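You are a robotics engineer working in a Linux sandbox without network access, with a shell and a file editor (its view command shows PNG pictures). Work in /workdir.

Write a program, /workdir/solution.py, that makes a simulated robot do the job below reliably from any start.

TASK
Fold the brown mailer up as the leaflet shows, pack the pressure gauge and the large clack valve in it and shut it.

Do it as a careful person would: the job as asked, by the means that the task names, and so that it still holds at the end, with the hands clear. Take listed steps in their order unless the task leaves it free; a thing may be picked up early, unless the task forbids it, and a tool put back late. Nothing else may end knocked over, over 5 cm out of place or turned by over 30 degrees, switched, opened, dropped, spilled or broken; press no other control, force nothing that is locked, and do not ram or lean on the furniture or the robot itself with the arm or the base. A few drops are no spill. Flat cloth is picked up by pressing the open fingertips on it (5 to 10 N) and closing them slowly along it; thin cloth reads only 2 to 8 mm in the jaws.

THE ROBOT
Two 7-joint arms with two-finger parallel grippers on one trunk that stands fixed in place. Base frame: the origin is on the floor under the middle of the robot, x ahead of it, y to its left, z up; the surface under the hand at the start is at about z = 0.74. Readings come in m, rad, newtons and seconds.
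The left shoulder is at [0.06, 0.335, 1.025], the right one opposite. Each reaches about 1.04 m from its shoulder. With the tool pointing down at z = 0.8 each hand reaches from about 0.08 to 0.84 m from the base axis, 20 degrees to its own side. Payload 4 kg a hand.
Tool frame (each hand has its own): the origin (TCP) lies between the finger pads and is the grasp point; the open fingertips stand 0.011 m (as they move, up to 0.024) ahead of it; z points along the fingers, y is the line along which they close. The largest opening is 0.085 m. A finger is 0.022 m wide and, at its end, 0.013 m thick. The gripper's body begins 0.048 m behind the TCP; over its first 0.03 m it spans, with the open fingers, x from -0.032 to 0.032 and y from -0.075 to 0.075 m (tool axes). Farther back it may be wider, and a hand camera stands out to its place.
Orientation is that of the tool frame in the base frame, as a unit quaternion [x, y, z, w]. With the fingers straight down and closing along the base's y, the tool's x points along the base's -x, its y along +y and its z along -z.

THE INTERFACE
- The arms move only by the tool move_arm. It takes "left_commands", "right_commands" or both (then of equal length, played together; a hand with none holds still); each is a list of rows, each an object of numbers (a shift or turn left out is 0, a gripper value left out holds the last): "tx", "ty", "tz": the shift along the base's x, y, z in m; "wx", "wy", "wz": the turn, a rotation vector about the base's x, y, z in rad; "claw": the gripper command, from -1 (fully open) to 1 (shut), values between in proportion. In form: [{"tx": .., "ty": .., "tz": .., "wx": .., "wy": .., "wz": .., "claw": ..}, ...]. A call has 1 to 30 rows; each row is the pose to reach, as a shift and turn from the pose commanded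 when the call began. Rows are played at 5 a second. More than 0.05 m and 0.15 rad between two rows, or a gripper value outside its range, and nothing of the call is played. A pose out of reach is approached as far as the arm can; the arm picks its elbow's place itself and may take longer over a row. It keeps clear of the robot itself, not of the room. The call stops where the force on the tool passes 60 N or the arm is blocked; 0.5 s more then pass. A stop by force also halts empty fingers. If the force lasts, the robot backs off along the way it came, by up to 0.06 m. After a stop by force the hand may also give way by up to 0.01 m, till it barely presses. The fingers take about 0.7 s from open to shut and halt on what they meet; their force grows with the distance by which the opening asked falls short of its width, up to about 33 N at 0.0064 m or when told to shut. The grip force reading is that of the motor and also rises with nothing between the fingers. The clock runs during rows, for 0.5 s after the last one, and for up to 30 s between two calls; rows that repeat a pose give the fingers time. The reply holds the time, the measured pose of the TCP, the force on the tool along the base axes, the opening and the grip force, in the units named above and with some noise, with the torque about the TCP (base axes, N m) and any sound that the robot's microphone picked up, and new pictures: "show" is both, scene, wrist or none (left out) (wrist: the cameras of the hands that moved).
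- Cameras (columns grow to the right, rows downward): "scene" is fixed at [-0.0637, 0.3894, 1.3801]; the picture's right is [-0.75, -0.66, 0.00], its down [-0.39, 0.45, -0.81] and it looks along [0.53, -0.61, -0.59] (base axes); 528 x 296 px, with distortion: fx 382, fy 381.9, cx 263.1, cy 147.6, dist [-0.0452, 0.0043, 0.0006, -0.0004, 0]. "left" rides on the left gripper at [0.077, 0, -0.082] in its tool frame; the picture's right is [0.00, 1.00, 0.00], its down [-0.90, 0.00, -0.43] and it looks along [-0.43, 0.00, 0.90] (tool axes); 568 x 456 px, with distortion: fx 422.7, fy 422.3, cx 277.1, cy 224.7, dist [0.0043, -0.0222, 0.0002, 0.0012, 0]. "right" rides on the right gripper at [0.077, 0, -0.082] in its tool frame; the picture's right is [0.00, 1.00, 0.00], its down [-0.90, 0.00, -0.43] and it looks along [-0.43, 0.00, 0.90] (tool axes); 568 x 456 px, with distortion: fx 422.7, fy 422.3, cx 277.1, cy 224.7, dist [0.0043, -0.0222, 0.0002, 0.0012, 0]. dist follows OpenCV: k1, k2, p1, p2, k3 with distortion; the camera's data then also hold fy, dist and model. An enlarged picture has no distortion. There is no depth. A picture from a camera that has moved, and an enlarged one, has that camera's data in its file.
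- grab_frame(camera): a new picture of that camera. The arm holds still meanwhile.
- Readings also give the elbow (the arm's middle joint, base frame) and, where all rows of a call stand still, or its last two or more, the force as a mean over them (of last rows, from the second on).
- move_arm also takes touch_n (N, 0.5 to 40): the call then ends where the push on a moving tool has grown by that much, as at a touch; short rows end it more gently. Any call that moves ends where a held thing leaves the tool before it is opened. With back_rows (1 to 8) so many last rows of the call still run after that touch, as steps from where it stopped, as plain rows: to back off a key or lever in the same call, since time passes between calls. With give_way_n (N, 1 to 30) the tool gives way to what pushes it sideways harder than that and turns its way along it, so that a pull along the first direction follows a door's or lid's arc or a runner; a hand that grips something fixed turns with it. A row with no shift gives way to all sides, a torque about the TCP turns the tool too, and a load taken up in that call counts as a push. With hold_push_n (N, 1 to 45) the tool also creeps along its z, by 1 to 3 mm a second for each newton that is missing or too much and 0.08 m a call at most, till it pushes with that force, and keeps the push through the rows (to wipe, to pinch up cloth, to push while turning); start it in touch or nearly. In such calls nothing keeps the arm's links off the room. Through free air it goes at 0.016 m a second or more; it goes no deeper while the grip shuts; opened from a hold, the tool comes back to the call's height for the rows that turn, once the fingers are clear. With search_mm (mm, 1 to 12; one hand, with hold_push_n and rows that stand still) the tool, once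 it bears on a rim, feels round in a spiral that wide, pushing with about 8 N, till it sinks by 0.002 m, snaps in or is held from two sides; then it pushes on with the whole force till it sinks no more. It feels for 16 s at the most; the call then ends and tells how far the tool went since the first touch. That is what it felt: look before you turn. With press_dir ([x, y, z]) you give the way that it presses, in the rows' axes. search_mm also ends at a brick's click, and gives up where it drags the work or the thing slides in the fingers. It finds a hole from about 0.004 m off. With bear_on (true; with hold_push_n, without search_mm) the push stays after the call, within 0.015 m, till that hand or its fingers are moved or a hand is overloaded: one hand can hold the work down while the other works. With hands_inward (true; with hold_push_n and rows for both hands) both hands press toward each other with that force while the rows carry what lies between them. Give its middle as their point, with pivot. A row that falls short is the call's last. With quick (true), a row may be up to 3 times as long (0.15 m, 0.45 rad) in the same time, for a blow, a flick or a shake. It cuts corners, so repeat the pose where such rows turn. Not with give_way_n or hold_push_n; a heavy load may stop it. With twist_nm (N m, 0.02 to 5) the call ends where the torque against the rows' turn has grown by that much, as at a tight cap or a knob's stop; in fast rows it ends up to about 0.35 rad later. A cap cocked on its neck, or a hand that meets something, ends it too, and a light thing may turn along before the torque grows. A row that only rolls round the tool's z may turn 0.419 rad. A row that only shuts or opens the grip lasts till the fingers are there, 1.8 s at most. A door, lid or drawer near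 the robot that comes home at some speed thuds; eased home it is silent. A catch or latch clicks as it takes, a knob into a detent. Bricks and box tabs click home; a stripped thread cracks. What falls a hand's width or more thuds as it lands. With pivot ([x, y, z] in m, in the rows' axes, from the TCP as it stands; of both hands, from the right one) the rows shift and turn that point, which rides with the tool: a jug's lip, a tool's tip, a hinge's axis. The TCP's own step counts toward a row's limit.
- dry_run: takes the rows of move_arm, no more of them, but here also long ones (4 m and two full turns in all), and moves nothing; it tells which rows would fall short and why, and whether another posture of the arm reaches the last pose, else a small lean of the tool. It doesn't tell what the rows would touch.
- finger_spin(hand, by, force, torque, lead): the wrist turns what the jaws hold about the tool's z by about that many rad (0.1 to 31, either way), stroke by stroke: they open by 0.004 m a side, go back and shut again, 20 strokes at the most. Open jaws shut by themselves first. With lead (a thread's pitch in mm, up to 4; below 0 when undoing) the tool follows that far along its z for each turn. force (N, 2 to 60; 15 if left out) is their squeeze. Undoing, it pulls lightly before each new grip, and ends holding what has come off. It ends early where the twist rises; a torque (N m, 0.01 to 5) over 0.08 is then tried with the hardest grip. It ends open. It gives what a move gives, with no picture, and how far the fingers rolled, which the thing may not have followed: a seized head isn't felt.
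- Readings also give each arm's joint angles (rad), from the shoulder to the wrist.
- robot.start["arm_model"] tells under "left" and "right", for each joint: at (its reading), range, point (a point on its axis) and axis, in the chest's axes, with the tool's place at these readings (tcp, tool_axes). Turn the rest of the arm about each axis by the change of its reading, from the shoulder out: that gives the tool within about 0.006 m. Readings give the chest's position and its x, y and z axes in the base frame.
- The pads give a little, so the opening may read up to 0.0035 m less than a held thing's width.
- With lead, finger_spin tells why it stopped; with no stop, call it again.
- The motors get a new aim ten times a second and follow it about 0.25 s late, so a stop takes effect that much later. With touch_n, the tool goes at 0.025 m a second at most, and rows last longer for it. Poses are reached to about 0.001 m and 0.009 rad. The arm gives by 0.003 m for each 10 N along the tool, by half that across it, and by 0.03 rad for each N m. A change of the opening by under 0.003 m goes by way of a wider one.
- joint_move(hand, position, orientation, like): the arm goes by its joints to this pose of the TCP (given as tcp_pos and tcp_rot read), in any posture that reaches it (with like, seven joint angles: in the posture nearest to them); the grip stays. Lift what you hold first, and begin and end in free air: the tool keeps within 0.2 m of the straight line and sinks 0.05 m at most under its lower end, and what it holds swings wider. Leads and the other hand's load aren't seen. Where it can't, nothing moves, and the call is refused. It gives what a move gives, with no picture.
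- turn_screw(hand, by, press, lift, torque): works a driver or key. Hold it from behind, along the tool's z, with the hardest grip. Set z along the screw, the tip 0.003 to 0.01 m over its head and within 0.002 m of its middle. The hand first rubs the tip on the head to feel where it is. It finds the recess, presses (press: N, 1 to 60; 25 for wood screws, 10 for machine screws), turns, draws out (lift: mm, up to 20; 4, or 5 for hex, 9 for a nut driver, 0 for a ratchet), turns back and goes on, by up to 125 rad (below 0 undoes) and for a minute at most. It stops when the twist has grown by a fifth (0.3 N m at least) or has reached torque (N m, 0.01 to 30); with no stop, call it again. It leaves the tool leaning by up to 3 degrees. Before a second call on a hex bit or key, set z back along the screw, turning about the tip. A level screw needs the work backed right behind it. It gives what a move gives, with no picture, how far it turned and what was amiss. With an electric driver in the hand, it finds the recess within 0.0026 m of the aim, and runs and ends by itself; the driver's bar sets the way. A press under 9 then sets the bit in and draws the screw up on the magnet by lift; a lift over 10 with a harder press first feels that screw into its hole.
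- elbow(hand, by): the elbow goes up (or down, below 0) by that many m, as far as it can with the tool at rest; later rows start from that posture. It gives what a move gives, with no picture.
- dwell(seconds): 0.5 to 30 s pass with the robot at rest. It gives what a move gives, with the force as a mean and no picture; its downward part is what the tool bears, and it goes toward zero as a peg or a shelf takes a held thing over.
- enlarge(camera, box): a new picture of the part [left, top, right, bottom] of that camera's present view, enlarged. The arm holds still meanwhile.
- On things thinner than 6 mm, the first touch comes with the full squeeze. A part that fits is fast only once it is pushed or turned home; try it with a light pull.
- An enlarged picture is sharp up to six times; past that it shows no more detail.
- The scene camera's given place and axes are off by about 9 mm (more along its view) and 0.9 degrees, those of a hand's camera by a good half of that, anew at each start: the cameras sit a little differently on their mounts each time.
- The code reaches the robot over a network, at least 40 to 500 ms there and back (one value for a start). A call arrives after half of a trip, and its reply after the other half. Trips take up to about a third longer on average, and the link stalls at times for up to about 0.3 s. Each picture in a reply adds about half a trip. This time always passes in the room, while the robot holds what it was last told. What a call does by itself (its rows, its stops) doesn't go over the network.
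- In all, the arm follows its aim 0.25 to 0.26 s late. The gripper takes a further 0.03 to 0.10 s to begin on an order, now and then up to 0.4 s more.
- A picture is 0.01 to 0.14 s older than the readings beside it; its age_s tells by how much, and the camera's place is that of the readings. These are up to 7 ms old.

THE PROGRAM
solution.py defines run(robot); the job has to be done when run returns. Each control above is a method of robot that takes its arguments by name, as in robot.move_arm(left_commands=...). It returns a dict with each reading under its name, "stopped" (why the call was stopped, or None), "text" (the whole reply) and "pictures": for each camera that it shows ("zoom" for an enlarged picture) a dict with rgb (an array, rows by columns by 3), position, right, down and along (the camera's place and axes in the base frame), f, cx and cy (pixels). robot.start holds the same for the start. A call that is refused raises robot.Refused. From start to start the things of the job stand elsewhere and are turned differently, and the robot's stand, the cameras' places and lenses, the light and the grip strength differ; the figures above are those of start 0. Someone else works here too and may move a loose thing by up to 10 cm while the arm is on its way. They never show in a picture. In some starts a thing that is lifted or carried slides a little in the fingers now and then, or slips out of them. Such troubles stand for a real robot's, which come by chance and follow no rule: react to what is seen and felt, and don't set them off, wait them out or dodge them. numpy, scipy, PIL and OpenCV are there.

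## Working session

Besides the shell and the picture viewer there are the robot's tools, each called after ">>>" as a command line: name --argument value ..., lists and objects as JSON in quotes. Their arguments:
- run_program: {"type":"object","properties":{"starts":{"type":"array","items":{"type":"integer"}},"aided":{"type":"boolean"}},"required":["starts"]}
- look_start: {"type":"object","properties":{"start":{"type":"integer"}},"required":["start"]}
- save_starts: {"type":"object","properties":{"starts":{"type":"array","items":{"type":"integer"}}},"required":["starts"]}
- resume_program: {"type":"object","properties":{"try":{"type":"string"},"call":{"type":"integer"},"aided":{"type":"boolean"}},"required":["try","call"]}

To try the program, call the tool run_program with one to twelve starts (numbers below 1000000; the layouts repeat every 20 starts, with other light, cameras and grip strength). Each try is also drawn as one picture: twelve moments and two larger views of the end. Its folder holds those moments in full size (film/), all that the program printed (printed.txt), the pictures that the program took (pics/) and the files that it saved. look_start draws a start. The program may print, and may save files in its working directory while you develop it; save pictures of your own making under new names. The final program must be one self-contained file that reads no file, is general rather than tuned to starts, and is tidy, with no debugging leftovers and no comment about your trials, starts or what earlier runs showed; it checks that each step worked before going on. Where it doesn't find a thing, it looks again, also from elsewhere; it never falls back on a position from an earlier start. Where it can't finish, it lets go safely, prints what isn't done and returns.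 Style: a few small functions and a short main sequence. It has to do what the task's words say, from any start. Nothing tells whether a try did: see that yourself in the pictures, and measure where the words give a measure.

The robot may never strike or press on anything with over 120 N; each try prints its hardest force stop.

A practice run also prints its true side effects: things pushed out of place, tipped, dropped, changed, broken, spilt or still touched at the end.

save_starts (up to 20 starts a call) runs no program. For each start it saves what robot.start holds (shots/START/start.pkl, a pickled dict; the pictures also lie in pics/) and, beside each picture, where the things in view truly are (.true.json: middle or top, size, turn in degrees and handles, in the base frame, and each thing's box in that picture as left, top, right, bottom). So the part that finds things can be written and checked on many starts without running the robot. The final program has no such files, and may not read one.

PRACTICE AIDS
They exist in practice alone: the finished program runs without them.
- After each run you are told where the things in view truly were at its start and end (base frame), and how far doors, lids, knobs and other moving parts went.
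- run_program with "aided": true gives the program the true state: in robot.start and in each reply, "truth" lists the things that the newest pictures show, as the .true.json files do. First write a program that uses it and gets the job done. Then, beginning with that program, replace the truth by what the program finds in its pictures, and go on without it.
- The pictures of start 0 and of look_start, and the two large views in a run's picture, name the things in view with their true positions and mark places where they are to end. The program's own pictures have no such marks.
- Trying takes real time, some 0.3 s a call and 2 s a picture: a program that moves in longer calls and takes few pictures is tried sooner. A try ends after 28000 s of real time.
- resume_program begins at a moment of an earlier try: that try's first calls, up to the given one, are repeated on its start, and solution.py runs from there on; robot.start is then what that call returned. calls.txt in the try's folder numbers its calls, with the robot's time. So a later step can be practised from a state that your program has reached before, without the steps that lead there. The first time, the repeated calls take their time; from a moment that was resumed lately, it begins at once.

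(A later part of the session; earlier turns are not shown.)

```bash
cd /workdir; python3 -c "
import json,pickle
for i in range(20):
    T={}
    for c in ('scene','left','right'):
        for x in json.load(open(f'shots/{i}/pics/000_{c}.true.json'))['things']: T[x['name']]=x
    s=pickle.load(open(f'shots/{i}/start.pkl','rb'))
    def f(n):
        x=T.get(n)
        return (x['centre'],x['yaw']) if x else None
    print(i,'M',f('brown mailer'),T['brown mailer']['size'],'G',f('pressure gauge'),'V',f('large clack valve'),'L',f('mailer leaflet'), s['left_tcp_pos'][:2], s['right_tcp_pos'][:2])
    if i==19 or i==9 or i==14: 
      for k,x in T.items():
        if 'mailer' in k: print('   ',x)
names=set()
for i in range(20):
    for c in ('scene','left','right'):
        for x in json.load(open(f'shots/{i}/pics/000_{c}.true.json'))['things']: names.add(x['name'])
print(names)
"
```

```text
0 M ([0.368, -0.149, 0.741], -93.0) [0.166, 0.103, 0.003] G ([0.497, 0.061, 0.748], 55.0) V ([0.482, 0.149, 0.749], -31.0) L ([0.773, -0.135, 0.873], -90.0) [0.4276, 0.169] [0.5255, -0.3419]
1 M ([0.433, -0.122, 0.741], -120.0) [0.166, 0.103, 0.003] G ([0.436, 0.228, 0.748], -113.0) V ([0.585, 0.238, 0.749], -48.0) L None [0.5214, 0.2859] [0.5172, -0.1667]
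2 M ([0.353, -0.259, 0.741], -111.0) [0.166, 0.103, 0.003] G ([0.372, 0.082, 0.748], -174.0) V ([0.431, 0.149, 0.749], 23.0) L None [0.5433, 0.0174] [0.4199, -0.4149]
3 M ([0.481, -0.114, 0.741], -103.0) [0.166, 0.103, 0.003] G ([0.705, 0.145, 0.748], 177.0) V ([0.428, 0.094, 0.749], -97.0) L None [0.5018, 0.2085] [0.4982, -0.218]
4 M ([0.408, -0.259, 0.741], -99.0) [0.166, 0.103, 0.003] G ([0.456, 0.113, 0.748], -128.0) V ([0.393, 0.026, 0.749], -164.0) L None [0.5358, 0.089] [0.4874, -0.4112]
5 M ([0.456, 0.004, 0.741], -120.0) [0.166, 0.103, 0.003] G ([0.401, 0.263, 0.748], -79.0) V ([0.351, 0.155, 0.749], 26.0) L None [0.4629, 0.2848] [0.5203, -0.157]
6 M ([0.345, -0.204, 0.741], -68.0) [0.166, 0.103, 0.003] G ([0.505, 0.029, 0.748], 154.0) V ([0.445, 0.187, 0.749], -87.0) L ([0.773, -0.165, 0.873], -93.0) [0.4521, 0.084] [0.5428, -0.3975]
7 M ([0.451, -0.131, 0.741], -124.0) [0.166, 0.103, 0.003] G ([0.351, 0.188, 0.748], -100.0) V ([0.473, 0.128, 0.749], -153.0) L None [0.4926, 0.2295] [0.5006, -0.2116]
8 M ([0.313, -0.096, 0.741], -68.0) [0.166, 0.103, 0.003] G ([0.52, 0.157, 0.748], -45.0) V ([0.39, 0.278, 0.749], 11.0) L ([0.773, -0.118, 0.873], -91.0) [0.4555, 0.2965] [0.5155, -0.1721]
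9 M ([0.44, -0.117, 0.741], 144.0) [0.166, 0.103, 0.003] G ([0.433, 0.112, 0.748], -154.0) V ([0.519, 0.014, 0.749], 178.0) L None [0.5057, 0.1993] [0.4695, -0.2738]
    {'name': 'brown mailer', 'centre': [0.44, -0.117, 0.741], 'size': [0.166, 0.103, 0.003], 'yaw': 144.0, 'tilt': 0, 'foot_top_z': [0.74, 0.743], 'box': [346, -11, 558, 185]}
    {'name': 'brown mailer inside', 'top': [0.438, -0.12, 0.743], 'size': [0.122, 0.076], 'yaw': 144.0}
    {'name': 'brown mailer left back ear', 'centre': [0.475, -0.243, 0.741], 'handles': [[0.491, -0.25, 0.741]], 'moves': 'turns', 'axis': [-0.59, -0.8, 0.0], 'pivot': [0.455, -0.231, 0.741], 'now': 0.0, 'shut_open': [90.0, 0.0], 'box': [284, 84, 346, 157]}
    {'name': 'brown mailer left lid wing', 'centre': [0.419, -0.304, 0.741], 'handles': [[0.431, -0.325, 0.741]], 'moves': 'turns', 'axis': [-0.59, -0.8, 0.0], 'pivot': [0.403, -0.289, 0.741], 'now': 0.0, 'shut_open': [90.0, 0.0], 'box': [204, 10, 301, 94]}
    {'name': 'brown mailer left outer wall', 'centre': [0.532, -0.185, 0.741], 'moves': 'turns', 'axis': [-0.59, -0.8, 0.0], 'pivot': [0.507, -0.166, 0.741], 'now': -0.0, 'shut_open': [90.0, 0.0], 'box': [306, 125, 424, 230]}
    {'name': 'brown mailer left wall top', 'centre': [0.559, -0.205, 0.741], 'moves': 'turns', 'axis': [-0.59, -0.8, 0.0], 'pivot': [0.556, -0.203, 0.741], 'now': -0.0, 'shut_open': [90.0, 0.0], 'box': [306, 176, 382, 231]}
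    {'name': 'brown mailer back wall', 'centre': [0.391, -0.183, 0.741], 'moves': 'turns', 'axis': [-0.8, 0.59, 0.0], 'pivot': [0.41, -0.158, 0.741], 'now': -0.0, 'shut_open': [90.0, 0.0], 'box': [297, -11, 454, 122]}
    {'name': 'brown mailer left inner wall', 'centre': [0.586, -0.224, 0.741], 'handles': [[0.604, -0.238, 0.741]], 'moves': 'turns', 'axis': [-0.59, -0.8, 0.0], 'pivot': [0.562, -0.207, 0.741], 'now': -0.0, 'shut_open': [90.0, 0.0], 'box': [275, 180, 378, 268]}
10 M ([0.492, -0.15, 0.741], -96.0) [0.166, 0.103, 0.003] G ([0.338, 0.173, 0.748], 37.0) V ([0.559, 0.204, 0.749], -147.0) L None [0.4968, 0.2212] [0.5085, -0.1921]
11 M ([0.488, -0.144, 0.741], -133.0) [0.166, 0.103, 0.003] G ([0.561, 0.157, 0.748], -107.0) V ([0.509, 0.282, 0.749], -173.0) L None [0.4339, 0.1521] [0.493, -0.2298]
12 M ([0.452, -0.174, 0.741], -1.0) [0.166, 0.103, 0.003] G ([0.456, 0.136, 0.748], 130.0) V ([0.314, 0.161, 0.749], -113.0) L None [0.5282, 0.1276] [0.4947, -0.2257]
13 M ([0.322, -0.256, 0.741], -76.0) [0.166, 0.103, 0.003] G ([0.383, 0.017, 0.748], 147.0) V ([0.477, -0.002, 0.749], -37.0) L None [0.3759, 0.0182] [0.5268, -0.5319]
14 M ([0.494, -0.077, 0.741], 164.0) [0.166, 0.103, 0.003] G ([0.422, 0.115, 0.748], -173.0) V ([0.507, 0.274, 0.749], 156.0) L None [0.4225, 0.1811] [0.5217, -0.1513]
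    {'name': 'brown mailer', 'centre': [0.494, -0.077, 0.741], 'size': [0.166, 0.103, 0.003], 'yaw': 164.0, 'tilt': 0, 'foot_top_z': [0.74, 0.743], 'box': [283, -11, 487, 208]}
    {'name': 'brown mailer inside', 'top': [0.493, -0.081, 0.743], 'size': [0.122, 0.076], 'yaw': 164.0}
    {'name': 'brown mailer back wall', 'centre': [0.471, -0.156, 0.741], 'moves': 'turns', 'axis': [-0.96, 0.28, 0.0], 'pivot': [0.479, -0.127, 0.741], 'now': -0.0, 'shut_open': [90.0, 0.0], 'box': [216, -11, 345, 174]}
    {'name': 'brown mailer left back ear', 'centre': [0.569, -0.184, 0.741], 'handles': [[0.587, -0.185, 0.741]], 'moves': 'turns', 'axis': [-0.28, -0.96, 0.0], 'pivot': [0.547, -0.179, 0.741], 'now': 0.0, 'shut_open': [90.0, 0.0], 'box': [215, 155, 281, 219]}
    {'name': 'brown mailer left outer wall', 'centre': [0.603, -0.11, 0.741], 'moves': 'turns', 'axis': [-0.28, -0.96, 0.0], 'pivot': [0.574, -0.101, 0.741], 'now': -0.0, 'shut_open': [90.0, 0.0], 'box': [263, 176, 394, 265]}
    {'name': 'brown mailer left lid wing', 'centre': [0.538, -0.26, 0.741], 'handles': [[0.556, -0.276, 0.741]], 'moves': 'turns', 'axis': [-0.28, -0.96, 0.0], 'pivot': [0.517, -0.252, 0.741], 'now': 0.0, 'shut_open': [90.0, 0.0], 'box': [106, 113, 215, 187]}
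    {'name': 'brown mailer lid', 'centre': [0.448, -0.233, 0.741], 'moves': 'turns', 'axis': [-0.96, 0.28, 0.0], 'pivot': [0.462, -0.185, 0.741], 'now': -0.0, 'shut_open': [90.0, 0.0], 'box': [98, -11, 257, 145]}
    {'name': 'brown mailer left wall top', 'centre': [0.636, -0.119, 0.741], 'moves': 'turns', 'axis': [-0.28, -0.96, 0.0], 'pivot': [0.632, -0.118, 0.741], 'now': -0.0, 'shut_open': [90.0, 0.0], 'box': [265, 238, 365, 270]}
    {'name': 'brown mailer left inner wall', 'centre': [0.667, -0.129, 0.741], 'handles': [[0.689, -0.135, 0.741]], 'moves': 'turns', 'axis': [-0.28, -0.96, 0.0], 'pivot': [0.639, -0.12, 0.741], 'now': -0.0, 'shut_open': [90.0, 0.0], 'box': [252, 244, 363, 317]}
    {'name': 'brown mailer right back ear', 'centre': [0.373, -0.126, 0.741], 'handles': [[0.358, -0.117, 0.741]], 'moves': 'turns', 'axis': [0.28, 0.96, 0.0], 'pivot': [0.394, -0.134, 0.741], 'now': 0.0, 'shut_open': [90.0, 0.0]}
    {'name': 'brown mailer front wall', 'centre': [0.517, 0.001, 0.741], 'moves': 'turns', 'axis': [0.96, -0.28, 0.0], 'pivot': [0.508, -0.028, 0.741], 'now': 0.0, 'shut_open': [90.0, 0.0], 'box': [396, 13, 556, 223]}
    {'name': 'brown mailer left front ear', 'centre': [0.615, -0.029, 0.741], 'handles': [[0.63, -0.038, 0.741]], 'moves': 'turns', 'axis': [-0.28, -0.96, 0.0], 'pivot': [0.594, -0.021, 0.741], 'now': -0.0, 'shut_open': [90.0, 0.0], 'box': [379, 206, 456, 261]}
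    {'name': 'brown mailer right outer wall', 'centre': [0.385, -0.045, 0.741], 'moves': 'turns', 'axis': [0.28, 0.96, 0.0], 'pivot': [0.414, -0.054, 0.741], 'now': -0.0, 'shut_open': [90.0, 0.0], 'box': [432, -11, 496, 9]}
    {'name': 'brown mailer right lid wing', 'centre': [0.357, -0.207, 0.741], 'handles': [[0.334, -0.21, 0.741]], 'moves': 'turns', 'axis': [0.28, 0.96, 0.0], 'pivot': [0.379, -0.211, 0.741], 'now': 0.0, 'shut_open': [90.0, 0.0]}
15 M ([0.47, -0.014, 0.741], -147.0) [0.166, 0.103, 0.003] G ([0.364, 0.204, 0.748], -159.0) V ([0.505, 0.202, 0.749], -108.0) L None [0.4531, 0.2998] [0.4378, -0.1407]
16 M ([0.507, 0.086, 0.741], -159.0) [0.166, 0.103, 0.003] G None V ([0.415, 0.283, 0.749], -162.0) L None [0.4522, 0.4345] [0.4545, -0.0692]
17 M ([0.461, -0.058, 0.741], 178.0) [0.166, 0.103, 0.003] G ([0.38, 0.209, 0.748], -45.0) V ([0.545, 0.113, 0.749], 165.0) L None [0.4252, 0.175] [0.5244, -0.1411]
18 M ([0.506, -0.248, 0.741], 6.0) [0.166, 0.103, 0.003] G ([0.479, 0.139, 0.748], -64.0) V ([0.556, 0.101, 0.749], -138.0) L None [0.4483, 0.1022] [0.5087, -0.3666]
19 M ([0.379, -0.126, 0.741], -103.0) [0.166, 0.103, 0.003] G ([0.532, 0.273, 0.748], -160.0) V ([0.506, 0.15, 0.749], 0.0) L None [0.557, 0.2878] [0.5183, -0.1636]
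    {'name': 'brown mailer', 'centre': [0.379, -0.126, 0.741], 'size': [0.166, 0.103, 0.003], 'yaw': -103.0, 'tilt': 0, 'foot_top_z': [0.74, 0.743], 'box': [274, -11, 443, 33]}
    {'name': 'brown mailer inside', 'top': [0.383, -0.127, 0.743], 'size': [0.122, 0.076], 'yaw': -103.0}
    {'name': 'brown mailer lid', 'centre': [0.537, -0.164, 0.741], 'moves': 'turns', 'axis': [-0.23, -0.97, 0.0], 'pivot': [0.489, -0.152, 0.741], 'now': -0.0, 'shut_open': [90.0, 0.0], 'box': [177, 67, 385, 227]}
    {'name': 'brown mailer back wall', 'centre': [0.459, -0.145, 0.741], 'moves': 'turns', 'axis': [-0.23, -0.97, 0.0], 'pivot': [0.429, -0.138, 0.741], 'now': -0.0, 'shut_open': [90.0, 0.0], 'box': [185, -11, 424, 116]}
    {'name': 'brown mailer right lid wing', 'centre': [0.515, -0.256, 0.741], 'handles': [[0.52, -0.279, 0.741]], 'moves': 'turns', 'axis': [-0.97, 0.23, 0.0], 'pivot': [0.519, -0.233, 0.741], 'now': 0.0, 'shut_open': [90.0, 0.0], 'box': [117, 69, 196, 184]}
    {'name': 'brown mailer tuck flap', 'centre': [0.612, -0.182, 0.741], 'handles': [[0.63, -0.186, 0.741]], 'moves': 'turns', 'axis': [-0.23, -0.97, 0.0], 'pivot': [0.586, -0.175, 0.741], 'now': -0.0, 'shut_open': [90.0, 0.0], 'box': [178, 192, 340, 274]}
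    {'name': 'brown mailer left lid wing', 'centre': [0.559, -0.072, 0.741], 'handles': [[0.574, -0.053, 0.741]], 'moves': 'turns', 'axis': [0.97, -0.23, 0.0], 'pivot': [0.552, -0.093, 0.741], 'now': 0.0, 'shut_open': [90.0, 0.0], 'box': [348, 117, 425, 221]}
    {'name': 'brown mailer right back ear', 'centre': [0.434, -0.244, 0.741], 'handles': [[0.426, -0.26, 0.741]], 'moves': 'turns', 'axis': [-0.97, 0.23, 0.0], 'pivot': [0.441, -0.223, 0.741], 'now': 0.0, 'shut_open': [90.0, 0.0], 'box': [122, -11, 196, 61]}
    {'name': 'brown mailer left back ear', 'centre': [0.481, -0.045, 0.741], 'handles': [[0.482, -0.028, 0.741]], 'moves': 'turns', 'axis': [0.97, -0.23, 0.0], 'pivot': [0.478, -0.068, 0.741], 'now': 0.0, 'shut_open': [90.0, 0.0], 'box': [394, 35, 481, 118]}
    {'name': 'brown mailer right outer wall', 'centre': [0.353, -0.237, 0.741], 'moves': 'turns', 'axis': [-0.97, 0.23, 0.0], 'pivot': [0.36, -0.207, 0.741], 'now': -0.0, 'shut_open': [90.0, 0.0]}
{'brown mailer inside', 'brown mailer right lid wing', 'whistle disc', 'brown mailer left front ear', 'whistle bell', 'mailer leaflet', 'green t-shirt', 'brown mailer left wall top', 'brown mailer right back ear', 'valve bonnet', 'brown mailer back wall', 'whistle bowl', 'brown mailer right outer wall', 'whistle parts board', 'brown mailer lid', 'brown mailer right front ear', 'brown mailer right inner wall', 'brown mailer', 'brown mailer right wall top', 'brown mailer left outer wall', 'pivot pin', 'brown mailer left lid wing', 'spacer sleeve', 'copper washer', 'brown mailer left inner wall', 'brown mailer left back ear', 'brown mailer tuck flap', 'large clack valve', 'pressure gauge', 'brown mailer front wall'}
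```

```bash
cd /workdir; cat > solution.py <<'EOF'
import numpy as np
from scipy.spatial.transform import Rotation as Rot
from PIL import Image

def run(robot):
    s=robot.start
    cur={h:(np.array(s[h+'_tcp_pos']),Rot.from_quat(s[h+'_tcp_rot'])) for h in ('left','right')}
    def go(h,p,R,show='none'):
        p=np.array(p,float)
        while True:
            p0,R0=cur[h]
            d=p-p0; w=(R*R0.inv()).as_rotvec()
            n=max(1,int(np.ceil(max(np.linalg.norm(d)/0.04,np.linalg.norm(w)/0.13))))
            m=min(n,30)
            rows=[dict(zip(('tx','ty','tz','wx','wy','wz'),map(float,np.r_[d,w]*(i+1)/n))) for i in range(m)]
            r=robot.move_arm(**{h+'_commands':rows},show=show)
            cur[h]=(p0+d*m/n,Rot.from_rotvec(w*m/n)*R0)
            if m==n: break
        print(r['text'])
        return r
    D=Rot.from_quat([0,1,0,0])
    R=Rot.from_rotvec([0,-0.45,0])*D
    cam=np.array([0.773,-0.135,0.873])-0.42*R.apply([-0.43,0,0.9])
    go('right',cam-R.apply([0.077,0,-0.082])+[0,0,0.0],R)
    r=robot.grab_frame(camera='right')
    R2=Rot.from_rotvec([0,-0.3,0])*D
    go('right',cam-R.apply([0.077,0,-0.082])+[0,0,0.02],R2)
    r=robot.grab_frame(camera='right')
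    for x in (60,200,340):
        for y in (100,230):
            r=robot.enlarge(camera='right',box=[x,y,x+180,y+145])
            print(r['text'])
    R3=Rot.from_rotvec([0,0.3,0])*D
    go('right',[0.42,-0.15,1.1],R3)
    r=robot.grab_frame(camera='right')
    print(r.keys())
EOF
```

```text
(no output)
```

>>> run_program --starts '[0]' --aided true

```text
start 0: the program ran to its end; ended at 5 s after 12 calls; force stops 0; side effects: none; picture: runs/002_start0/film.png
truly, at the start (base frame, m): brown mailer middle [0.368, -0.149, 0.741], turned -93.0 degrees; pressure gauge middle [0.497, 0.061, 0.748], turned 55.0 degrees; brown mailer inside top [0.371, -0.15, 0.743], turned -93.0 degrees; large clack valve middle [0.482, 0.149, 0.749], turned -31.0 degrees; brown mailer right lid wing middle [0.524, -0.253, 0.741], turned to 0.0 degrees (shut 90.0, open 0.0); brown mailer right back ear middle [0.442, -0.256, 0.741], turned to 0.0 degrees (shut 90.0, open 0.0); brown mailer right inner wall middle [0.357, -0.33, 0.741], turned to -0.0 degrees (shut 90.0, open 0.0); brown mailer right wall top middle [0.359, -0.297, 0.741], turned to -0.0 degrees (shut 90.0, open 0.0); brown mailer right outer wall middle [0.361, -0.263, 0.741], turned to -0.0 degrees (shut 90.0, open 0.0); brown mailer lid middle [0.53, -0.159, 0.741], turned to -0.0 degrees (shut 90.0, open 0.0); brown mailer tuck flap middle [0.606, -0.163, 0.741], turned to -0.0 degrees (shut 90.0, open 0.0); brown mailer back wall middle [0.45, -0.154, 0.741], turned to -0.0 degrees (shut 90.0, open 0.0); whistle bowl middle [0.477, 0.345, 0.799], turned -90.0 degrees; brown mailer left inner wall middle [0.378, 0.031, 0.741], turned to -0.0 degrees (shut 90.0, open 0.0); whistle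 disc middle [0.409, 0.343, 0.758], turned -90.0 degrees; mailer leaflet middle [0.773, -0.135, 0.873], turned -90.0 degrees
truly, at the end (base frame, m): brown mailer middle [0.368, -0.149, 0.741], turned -93.0 degrees; pressure gauge middle [0.497, 0.061, 0.748], turned 55.0 degrees; brown mailer inside top [0.371, -0.15, 0.743], turned -93.0 degrees; large clack valve middle [0.482, 0.149, 0.749], turned -31.0 degrees; whistle bowl middle [0.477, 0.345, 0.799], turned -90.0 degrees; brown mailer back wall middle [0.45, -0.154, 0.741], turned to -0.0 degrees (shut 90.0, open 0.0); brown mailer left inner wall middle [0.378, 0.031, 0.741], turned to -0.0 degrees (shut 90.0, open 0.0); whistle disc middle [0.409, 0.343, 0.758], turned -90.0 degrees; brown mailer left back ear middle [0.454, -0.052, 0.741], turned to 0.0 degrees (shut 90.0, open 0.0); brown mailer right back ear middle [0.442, -0.256, 0.741], turned to 0.0 degrees (shut 90.0, open 0.0); brown mailer lid middle [0.53, -0.159, 0.741], turned to -0.0 degrees (shut 90.0, open 0.0); brown mailer left wall top middle [0.376, -0.002, 0.741], turned to -0.0 degrees (shut 90.0, open 0.0); brown mailer left outer wall middle [0.374, -0.036, 0.741], turned to -0.0 degrees (shut 90.0, open 0.0); brown mailer right outer wall middle [0.361, -0.263, 0.741], turned to -0.0 degrees (shut 90.0, open 0.0); brown mailer front wall middle [0.286, -0.145, 0.741], turned to 0.0 degrees (shut 90.0, open 0.0); whistle bell middle [0.483, 0.415, 0.773], turned -90.0 degrees
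truly, parts that move: brown mailer right lid wing turns from 90 (shut) to 0 (open) degrees: 0 at the start, 0 to 0 on the way, 0 at the end; brown mailer right back ear turns from 90 (shut) to 0 (open) degrees: 0 at the start, 0 to 0 on the way, 0 at the end; brown mailer right inner wall turns from 90 (shut) to 0 (open) degrees: -0 at the start, -0 to -0 on the way, -0 at the end; brown mailer right wall top turns from 90 (shut) to 0 (open) degrees: -0 at the start, -0 to -0 on the way, -0 at the end; brown mailer right outer wall turns from 90 (shut) to 0 (open) degrees: -0 at the start, -0 to -0 on the way, -0 at the end; brown mailer lid turns from 90 (shut) to 0 (open) degrees: -0 at the start, -0 to -0 on the way, -0 at the end; brown mailer tuck flap turns from 90 (shut) to 0 (open) degrees: -0 at the start, -0 to -0 on the way, -0 at the end; brown mailer back wall turns from 90 (shut) to 0 (open) degrees: -0 at the start, -0 to -0 on the way, -0 at the end
1.508, 0.129, 1.408, 2.599]
left_elbow: [0.1649, 0.3348, 1.4333]
right_tcp_pos: [0.5506, -0.1356, 1.0952]
right_tcp_rot: [0.002, 0.975, -0.003, 0.222]
right_ft_force: [-0.9, 0.1, -0.4]
right_wrist_torque: [0.06, -0.01, 0.02]
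right_finger_gap: 0.085
right_gripper_force: 0.0
right_joint angles: [-0.328, 0.606, -1.445, 1.497, 1.005, 1.368, 1.998]
right_elbow: [0.2768, -0.4135, 1.3702]
right joints allow a turn about the tool's z of: [5.585, -1.222]
chest position: [0.0002, -0.0001, 1.0248]
chest axes: [[1.0, 0.0, 0.0], [0.0, 1.0, 0.0001], [0.0, -0.0001, 1.0]]
time: 2.9
left_tcp_pos: [0.4276, 0.1691, 1.0728]
left_tcp_rot: [-0.001, 1.0, 0.001, 0.0]
left_ft_force: [-0.8, 0.0, 0.3]
left_wrist_torque: [0.02, 0.0, 0.01]
left_finger_gap: 0.0852
left_gripper_force: 0.1
left_joint angles: [0.019, 0.258, -0.515, 1.508, 0.129, 1.408, 2.599]
left_elbow: [0.1649, 0.3348, 1.4333]
right_tcp_pos: [0.5501, -0.1351, 1.1141]
right_tcp_rot: [0.0, 0.989, 0.002, 0.149]
right_ft_force: [-0.3, 0.7, -0.4]
right_wrist_torque: [-0.01, 0.02, -0.01]
right_finger_gap: 0.085
right_gripper_force: 0.0
right_joint angles: [-0.255, 0.661, -1.428, 1.278, 0.913, 1.553, 2.135]
right_elbow: [0.2997, -0.4007, 1.3633]
right joints allow a turn about the tool's z of: [5.585, -1.047]
chest position: [0.0002, -0.0, 1.0248]
chest axes: [[1.0, 0.0, 0.0], [0.0, 1.0, 0.0], [0.0, 0.0, 1.0]]
3.11 times; it has an f, cx and cy of its own
3.11 times; it has an f, cx and cy of its own
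3.12 times; it has an f, cx and cy of its own
3.12 times; it has an f, cx and cy of its own
3.12 times; it has an f, cx and cy of its own
3.12 times; it has an f, cx and cy of its own
time: 5.3
left_tcp_pos: [0.4276, 0.169, 1.0728]
left_tcp_rot: [-0.001, 1.0, 0.0, 0.0]
left_ft_force: [-0.4, 0.4, 0.1]
left_wrist_torque: [0.01, 0.03, 0.01]
left_finger_gap: 0.0852
left_gripper_force: 0.0
left_joint angles: [0.019, 0.258, -0.515, 1.508, 0.129, 1.408, 2.601]
left_elbow: [0.1649, 0.3348, 1.4333]
right_tcp_pos: [0.4188, -0.1509, 1.1006]
right_tcp_rot: [0.0, 0.989, 0.002, -0.148]
right_ft_force: [-0.7, -0.9, -0.2]
right_wrist_torque: [0.01, -0.01, 0.04]
right_finger_gap: 0.085
right_gripper_force: 0.0
right_joint angles: [-0.236, 0.78, -1.459, 1.173, 0.532, 1.93, 2.093]
right_elbow: [0.3421, -0.41, 1.3295]
right joints allow a turn about the tool's z of: [5.934, -1.047]
chest position: [0.0002, -0.0, 1.0248]
chest axes: [[1.0, 0.0, 0.0001], [0.0, 1.0, 0.0], [-0.0001, 0.0, 1.0]]
dict_keys(['stopped', 'text', 'taken', 'truth', 'pictures'])
```

```bash
cd /workdir; ls -R runs/002_start0; cat runs/002_start0/calls.txt | cut -c1-300; head -30 runs/002_start0/printed.txt
```

```text
runs/002_start0:
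calls.txt
film
film.png
pics
printed.txt
solution.py

runs/002_start0/film:
00_0s.png
01_0s.png
02_0s.png
03_5s.png
04_5s.png
05_5s.png
06_5s.png
07_5s.png
08_5s.png
09_5s.png
10_5s.png
11_5s.png

runs/002_start0/pics:
000_left.json
000_left.png
000_right.json
000_right.png
000_scene.json
000_scene.png
002_right.json
002_right.png
004_right.json
004_right.png
005_zoom.json
005_zoom.png
006_zoom.json
006_zoom.png
007_zoom.json
007_zoom.png
008_zoom.json
008_zoom.png
009_zoom.json
009_zoom.png
010_zoom.json
010_zoom.png
013_right.json
013_right.png
1 1.9 s move_arm
2 1.9 s grab_frame
3 2.9 s move_arm
4 3.0 s grab_frame
5 3.1 s enlarge
6 3.2 s enlarge
7 3.3 s enlarge
8 3.4 s enlarge
9 3.5 s enlarge
10 3.6 s enlarge
11 5.3 s move_arm
12 5.3 s grab_frame
time: 1.9
left_tcp_pos: [0.4277, 0.1689, 1.0727]
left_tcp_rot: [-0.001, 1.0, 0.001, 0.0]
left_ft_force: [-0.1, 0.0, 0.0]
left_wrist_torque: [-0.02, -0.02, -0.01]
left_finger_gap: 0.0852
left_gripper_force: 0.0
left_joint angles: [0.019, 0.26, -0.515, 1.508, 0.129, 1.408, 2.599]
left_elbow: [0.1649, 0.3348, 1.4333]
right_tcp_pos: [0.5506, -0.1356, 1.0952]
right_tcp_rot: [0.002, 0.975, -0.003, 0.222]
right_ft_force: [-0.9, 0.1, -0.4]
right_wrist_torque: [0.06, -0.01, 0.02]
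right_finger_gap: 0.085
right_gripper_force: 0.0
right_joint angles: [-0.328, 0.606, -1.445, 1.497, 1.005, 1.368, 1.998]
right_elbow: [0.2768, -0.4135, 1.3702]
right joints allow a turn about the tool's z of: [5.585, -1.222]
chest position: [0.0002, -0.0001, 1.0248]
chest axes: [[1.0, 0.0, 0.0], [0.0, 1.0, 0.0001], [0.0, -0.0001, 1.0]]
time: 2.9
left_tcp_pos: [0.4276, 0.1691, 1.0728]
left_tcp_rot: [-0.001, 1.0, 0.001, 0.0]
left_ft_force: [-0.8, 0.0, 0.3]
left_wrist_torque: [0.02, 0.0, 0.01]
left_finger_gap: 0.0852
left_gripper_force: 0.1
left_joint angles: [0.019, 0.258, -0.515, 1.508, 0.129, 1.408, 2.599]
left_elbow: [0.1649, 0.3348, 1.4333]
right_tcp_pos: [0.5501, -0.1351, 1.1141]
```

View /workdir/runs/002_start0/film.png

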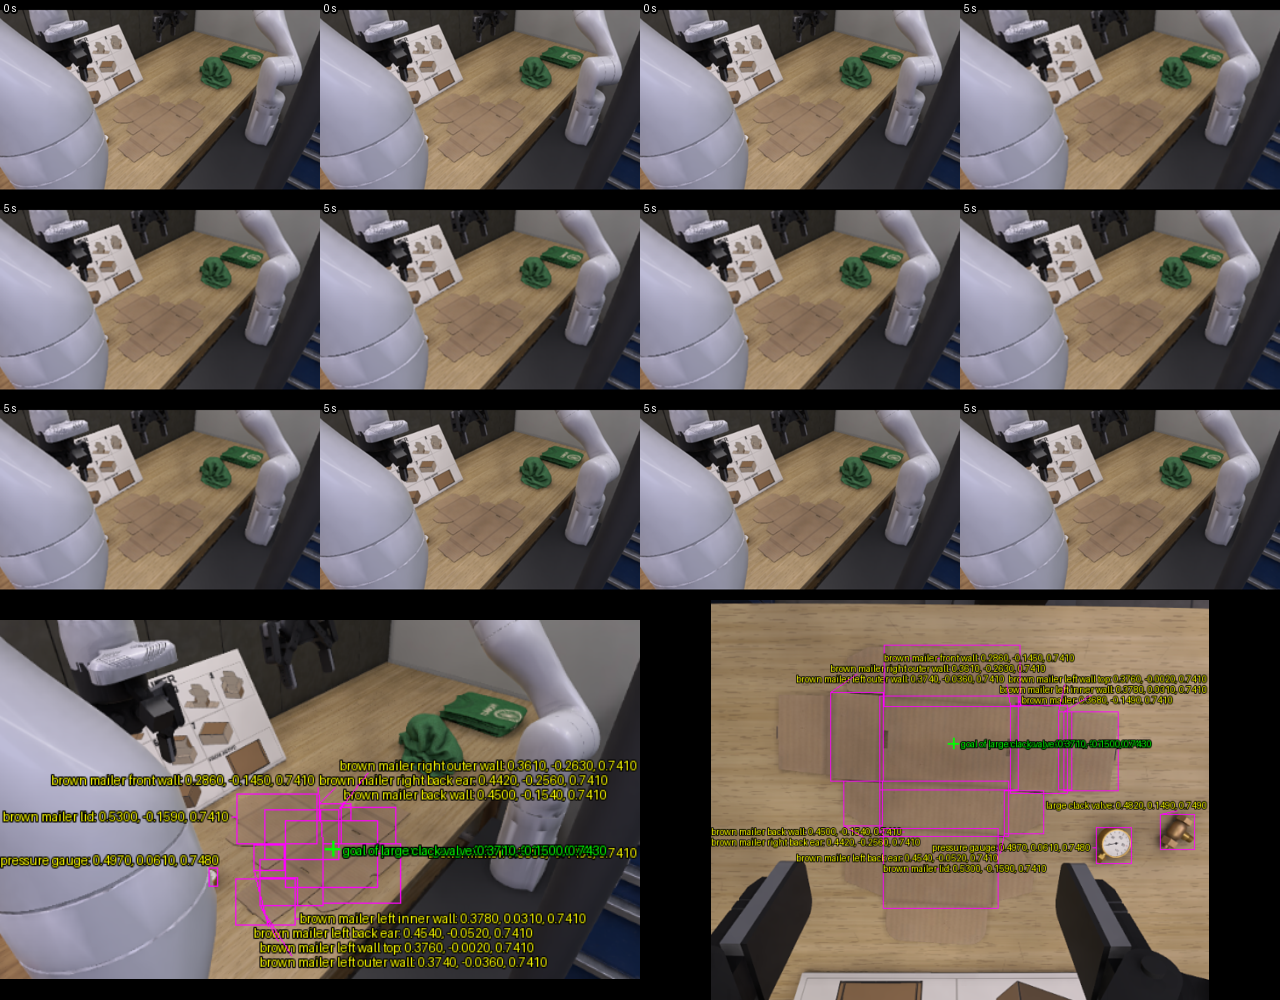

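```bash
cd /workdir; python3 -c "
from PIL import Image
d='runs/002_start0/pics/'
a=Image.open(d+'002_right.png').rotate(180);b=Image.open(d+'004_right.png').rotate(180);c=Image.open(d+'013_right.png').rotate(180)
im=Image.new('RGB',(568*3,456));im.paste(a,(0,0));im.paste(b,(568,0));im.paste(c,(1136,0));im.save('my/a.png')
im=Image.new('RGB',(568*3,456*2))
k=5
for i in range(3):
  for j in range(2):
    z=Image.open(d+f'{k:03d}_zoom.png');k+=1
    im.paste(z,(568*i,456*j))
im.rotate(180).save('my/b.png')
"
```

```text
(no output)
```

View /workdir/my/a.png

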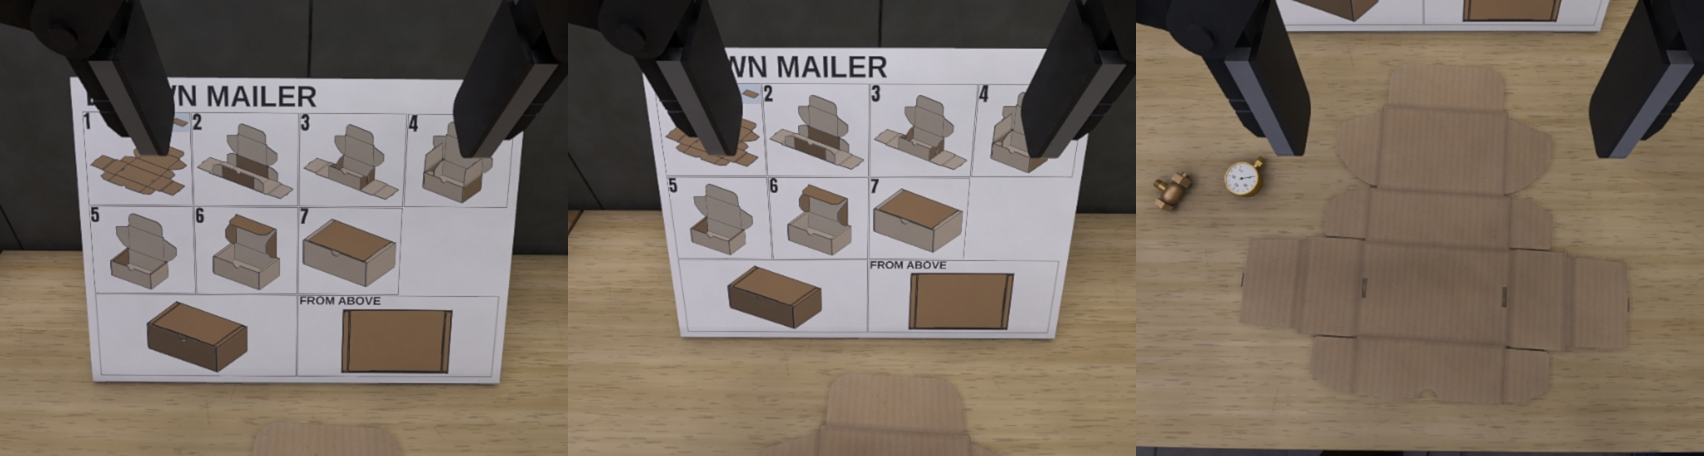

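View /workdir/my/b.png

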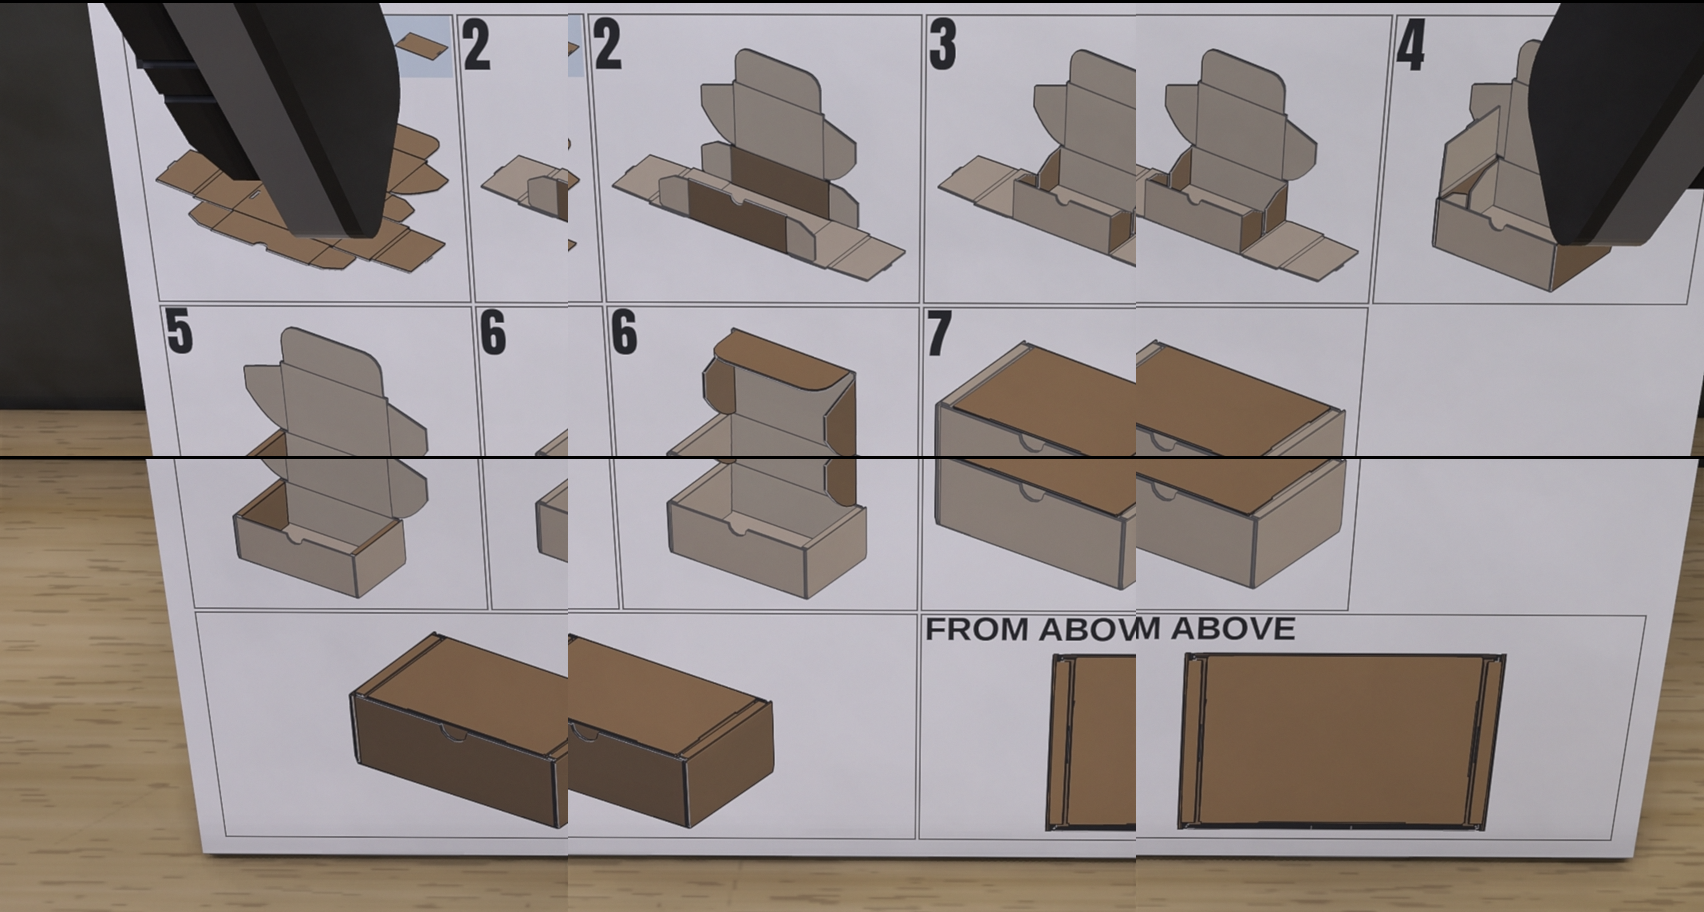

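```bash
cd /workdir; mkdir -p dev; cat > dev/base.py <<'EOF'
import numpy as np, pickle, time
from scipy.spatial.transform import Rotation as Rot
from PIL import Image
np.set_printoptions(precision=4, suppress=True, linewidth=160)
DOWN=Rot.from_quat([0,1,0,0])
def rv(x=0,y=0,z=0): return Rot.from_rotvec(np.radians([x,y,z]))
class Rig:
    def __init__(s,robot):
        s.robot=robot; s.last=robot.start
        s.cmd={}; s.sync()
        s.truth={}
    def sync(s):
        for h in ('left','right'):
            s.cmd[h]=(np.array(s.last[h+'_tcp_pos']),Rot.from_quat(s.last[h+'_tcp_rot']))
    def go(s,h,p,R=None,step=0.04,claw=None,**kw):
        p=np.array(p,float)
        if R is None: R=s.cmd[h][1]
        while True:
            p0,R0=s.cmd[h]
            d=p-p0; w=(R*R0.inv()).as_rotvec()
            n=max(1,int(np.ceil(max(np.linalg.norm(d)/step,np.linalg.norm(w)/0.13))))
            m=min(n,30)
            rows=[dict(zip(('tx','ty','tz','wx','wy','wz'),map(float,np.r_[d,w]*(i+1)/n))) for i in range(m)]
            if claw is not None:
                for r in rows: r['claw']=claw
            r=s.last=s.robot.move_arm(**{h+'_commands':rows},**kw)
            s.cmd[h]=(p0+d*m/n,Rot.from_rotvec(w*m/n)*R0)
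            if r['stopped']:
                print('stopped',r['stopped']); s.cmd[h]=(np.array(r[h+'_tcp_pos']),Rot.from_quat(r[h+'_tcp_rot'])); break
            if m==n: break
        return r
EOF
cat > dev/e1.py <<'EOF'
def run(robot):
    g=Rig(robot)
    out=[]
    R=rv(y=25.5)*DOWN
    for (x,y) in [(0.33,-0.27),(0.33,-0.15),(0.33,-0.03),(0.45,-0.03),(0.45,-0.15),(0.45,-0.27),(0.56,-0.22),(0.56,-0.1)]:
        cam=np.array([x+0.04,y,0.74+0.26])
        g.go('right',cam-R.apply([0.077,0,-0.082]),R)
        robot.dwell(seconds=0.5)
        r=robot.enlarge(camera='right',box=[134,30,434,270])
        out.append(r['pictures']['zoom'])
    print(r['truth'][0]); print(r['taken'])
    pickle.dump(out,open('zooms.pkl','wb'))
EOF
cat dev/base.py dev/e1.py > solution.py
```

```text
(no output)
```

>>> run_program --starts '[0]' --aided true

```text
start 0: the program crashed; ended at 24 s after 24 calls; force stops 0; side effects: none; picture: runs/003_start0/film.png
truly, at the start (base frame, m): brown mailer middle [0.368, -0.149, 0.741], turned -93.0 degrees; pressure gauge middle [0.497, 0.061, 0.748], turned 55.0 degrees; brown mailer inside top [0.371, -0.15, 0.743], turned -93.0 degrees; large clack valve middle [0.482, 0.149, 0.749], turned -31.0 degrees; brown mailer right lid wing middle [0.524, -0.253, 0.741], turned to 0.0 degrees (shut 90.0, open 0.0); brown mailer right back ear middle [0.442, -0.256, 0.741], turned to 0.0 degrees (shut 90.0, open 0.0); brown mailer right inner wall middle [0.357, -0.33, 0.741], turned to -0.0 degrees (shut 90.0, open 0.0); brown mailer right wall top middle [0.359, -0.297, 0.741], turned to -0.0 degrees (shut 90.0, open 0.0); brown mailer right outer wall middle [0.361, -0.263, 0.741], turned to -0.0 degrees (shut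 90.0, open 0.0); brown mailer lid middle [0.53, -0.159, 0.741], turned to -0.0 degrees (shut 90.0, open 0.0); brown mailer tuck flap middle [0.606, -0.163, 0.741], turned to -0.0 degrees (shut 90.0, open 0.0); brown mailer back wall middle [0.45, -0.154, 0.741], turned to -0.0 degrees (shut 90.0, open 0.0); whistle bowl middle [0.477, 0.345, 0.799], turned -90.0 degrees; brown mailer left inner wall middle [0.378, 0.031, 0.741], turned to -0.0 degrees (shut 90.0, open 0.0); whistle disc middle [0.409, 0.343, 0.758], turned -90.0 degrees; mailer leaflet middle [0.773, -0.135, 0.873], turned -90.0 degrees
truly, at the end (base frame, m): brown mailer middle [0.368, -0.149, 0.741], turned -93.0 degrees; pressure gauge middle [0.497, 0.061, 0.748], turned 55.0 degrees; brown mailer inside top [0.371, -0.15, 0.743], turned -93.0 degrees; large clack valve middle [0.482, 0.149, 0.749], turned -31.0 degrees; brown mailer tuck flap middle [0.606, -0.163, 0.741], turned to -0.0 degrees (shut 90.0, open 0.0); mailer leaflet middle [0.773, -0.135, 0.873], turned -90.0 degrees; brown mailer lid middle [0.53, -0.159, 0.741], turned to -0.0 degrees (shut 90.0, open 0.0); brown mailer right lid wing middle [0.524, -0.253, 0.741], turned to 0.0 degrees (shut 90.0, open 0.0); brown mailer left lid wing middle [0.535, -0.065, 0.741], turned to 0.0 degrees (shut 90.0, open 0.0); brown mailer back wall middle [0.45, -0.154, 0.741], turned to -0.0 degrees (shut 90.0, open 0.0); brown mailer right back ear middle [0.442, -0.256, 0.741], turned to 0.0 degrees (shut 90.0, open 0.0); brown mailer left back ear middle [0.454, -0.052, 0.741], turned to 0.0 degrees (shut 90.0, open 0.0); brown mailer right outer wall middle [0.361, -0.263, 0.741], turned to -0.0 degrees (shut 90.0, open 0.0); brown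 mailer right wall top middle [0.359, -0.297, 0.741], turned to -0.0 degrees (shut 90.0, open 0.0); brown mailer right inner wall middle [0.357, -0.33, 0.741], turned to -0.0 degrees (shut 90.0, open 0.0); brown mailer left outer wall middle [0.374, -0.036, 0.741], turned to -0.0 degrees (shut 90.0, open 0.0)
truly, parts that move: brown mailer right lid wing turns from 90 (shut) to 0 (open) degrees: 0 at the start, 0 to 0 on the way, 0 at the end; brown mailer right back ear turns from 90 (shut) to 0 (open) degrees: 0 at the start, 0 to 0 on the way, 0 at the end; brown mailer right inner wall turns from 90 (shut) to 0 (open) degrees: -0 at the start, -0 to -0 on the way, -0 at the end; brown mailer right wall top turns from 90 (shut) to 0 (open) degrees: -0 at the start, -0 to -0 on the way, -0 at the end; brown mailer right outer wall turns from 90 (shut) to 0 (open) degrees: -0 at the start, -0 to -0 on the way, -0 at the end; brown mailer lid turns from 90 (shut) to 0 (open) degrees: -0 at the start, -0 to -0 on the way, -0 at the end; brown mailer tuck flap turns from 90 (shut) to 0 (open) degrees: -0 at the start, -0 to -0 on the way, -0 at the end; brown mailer back wall turns from 90 (shut) to 0 (open) degrees: -0 at the start, -0 to -0 on the way, -0 at the end
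{'name': 'brown mailer', 'centre': [0.368, -0.149, 0.741], 'size': [0.166, 0.103, 0.003], 'yaw': -93.0, 'tilt': 0, 'foot_top_z': [0.74, 0.743]}
Traceback (most recent call last):
  File "solution.py", line 42, in run
    print(r['truth'][0]); print(r['taken'])
                                ~^^^^^^^^^
KeyError: 'taken'
```

```bash
cd /workdir; ls runs/003_start0/pics | head -30; cat runs/003_start0/pics/003_zoom.json; cat > dev/util.py <<'EOF'
import numpy as np, json, glob, cv2
from PIL import Image
def load(path):
    p=json.load(open(path[:-4]+'.json'))
    for k in ('position','right','down','along'): p[k]=np.array(p[k],float)
    p['rgb']=np.array(Image.open(path).convert('RGB'))
    return p
def project(p,P):
    d=np.asarray(P)-p['position']
    z=d@p['along']; x=d@p['right']/z; y=d@p['down']/z
    if p.get('dist') is not None:
        k1,k2,p1,p2,k3=p['dist']; r2=x*x+y*y; k=1+k1*r2+k2*r2*r2+k3*r2**3
        x,y=x*k+2*p1*x*y+p2*(r2+2*x*x), y*k+p1*(r2+2*y*y)+2*p2*x*y
    return np.stack([p['cx']+p['f']*x,p['cy']+p.get('fy',p['f'])*y],-1)
def rect(p,c,yaw,x0,x1,y0,y1,res,z=0.743):
    X,Y=np.meshgrid(np.arange(x0,x1,res),np.arange(y1,y0,-res))
    a=np.radians(yaw)
    P=np.stack([c[0]+X*np.cos(a)-Y*np.sin(a),c[1]+X*np.sin(a)+Y*np.cos(a),X*0+z],-1)
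    uv=project(p,P).astype(np.float32)
    return cv2.remap(p['rgb'],uv[...,0],uv[...,1],cv2.INTER_CUBIC)
EOF
python3 -c "
import sys; sys.path.insert(0,'dev')
from util import *
fs=sorted(glob.glob('runs/003_start0/pics/*zoom.png'))
ims=[rect(load(f),(0.368,-0.149),-93.3,-0.23,0.23,-0.13,0.28,0.0003) for f in fs]
best=np.zeros_like(ims[0]);bd=np.zeros(ims[0].shape[:2])
for im in ims:
    m=(im.sum(2)>120).astype(np.uint8); m=cv2.morphologyEx(m,cv2.MORPH_CLOSE,np.ones((25,25),np.uint8))
    d=cv2.distanceTransform(np.pad(m,1),cv2.DIST_L2,3)[1:-1,1:-1]
    k=d>bd; best[k]=im[k]; bd[k]=d[k]
best=np.clip((best.astype(float)-40)*1.7,0,255).astype(np.uint8)
for x in np.arange(-0.22,0.23,0.02):
    u=int(round((x+0.23)/0.0003)); cv2.line(best,(u,0),(u,12),(255,0,0),1); cv2.putText(best,'%d'%round(x*1000),(u-15,25),0,0.4,(255,0,0))
for y in np.arange(-0.12,0.28,0.02):
    v=int(round((0.28-y)/0.0003)); cv2.line(best,(0,v),(12,v),(255,0,0),1); cv2.putText(best,'%d'%round(y*1000),(14,v+4),0,0.4,(255,0,0))
Image.fromarray(best).save('my/a.png')
"
```

```text
000_left.json
000_left.png
000_right.json
000_right.png
000_scene.json
000_scene.png
003_zoom.json
003_zoom.png
007_zoom.json
007_zoom.png
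010_zoom.json
010_zoom.png
014_zoom.json
014_zoom.png
017_zoom.json
017_zoom.png
021_zoom.json
021_zoom.png
024_zoom.json
024_zoom.png
028_zoom.json
028_zoom.png
{"position": [0.3709, -0.2697, 0.9993], "right": [0.0011, 1.0, -0.0017], "down": [1.0, -0.0012, -0.0019], "along": [-0.0019, -0.0017, -1.0], "f": 795.8, "cx": 271.5, "cy": 367.6, "age_s": 0.038}
```

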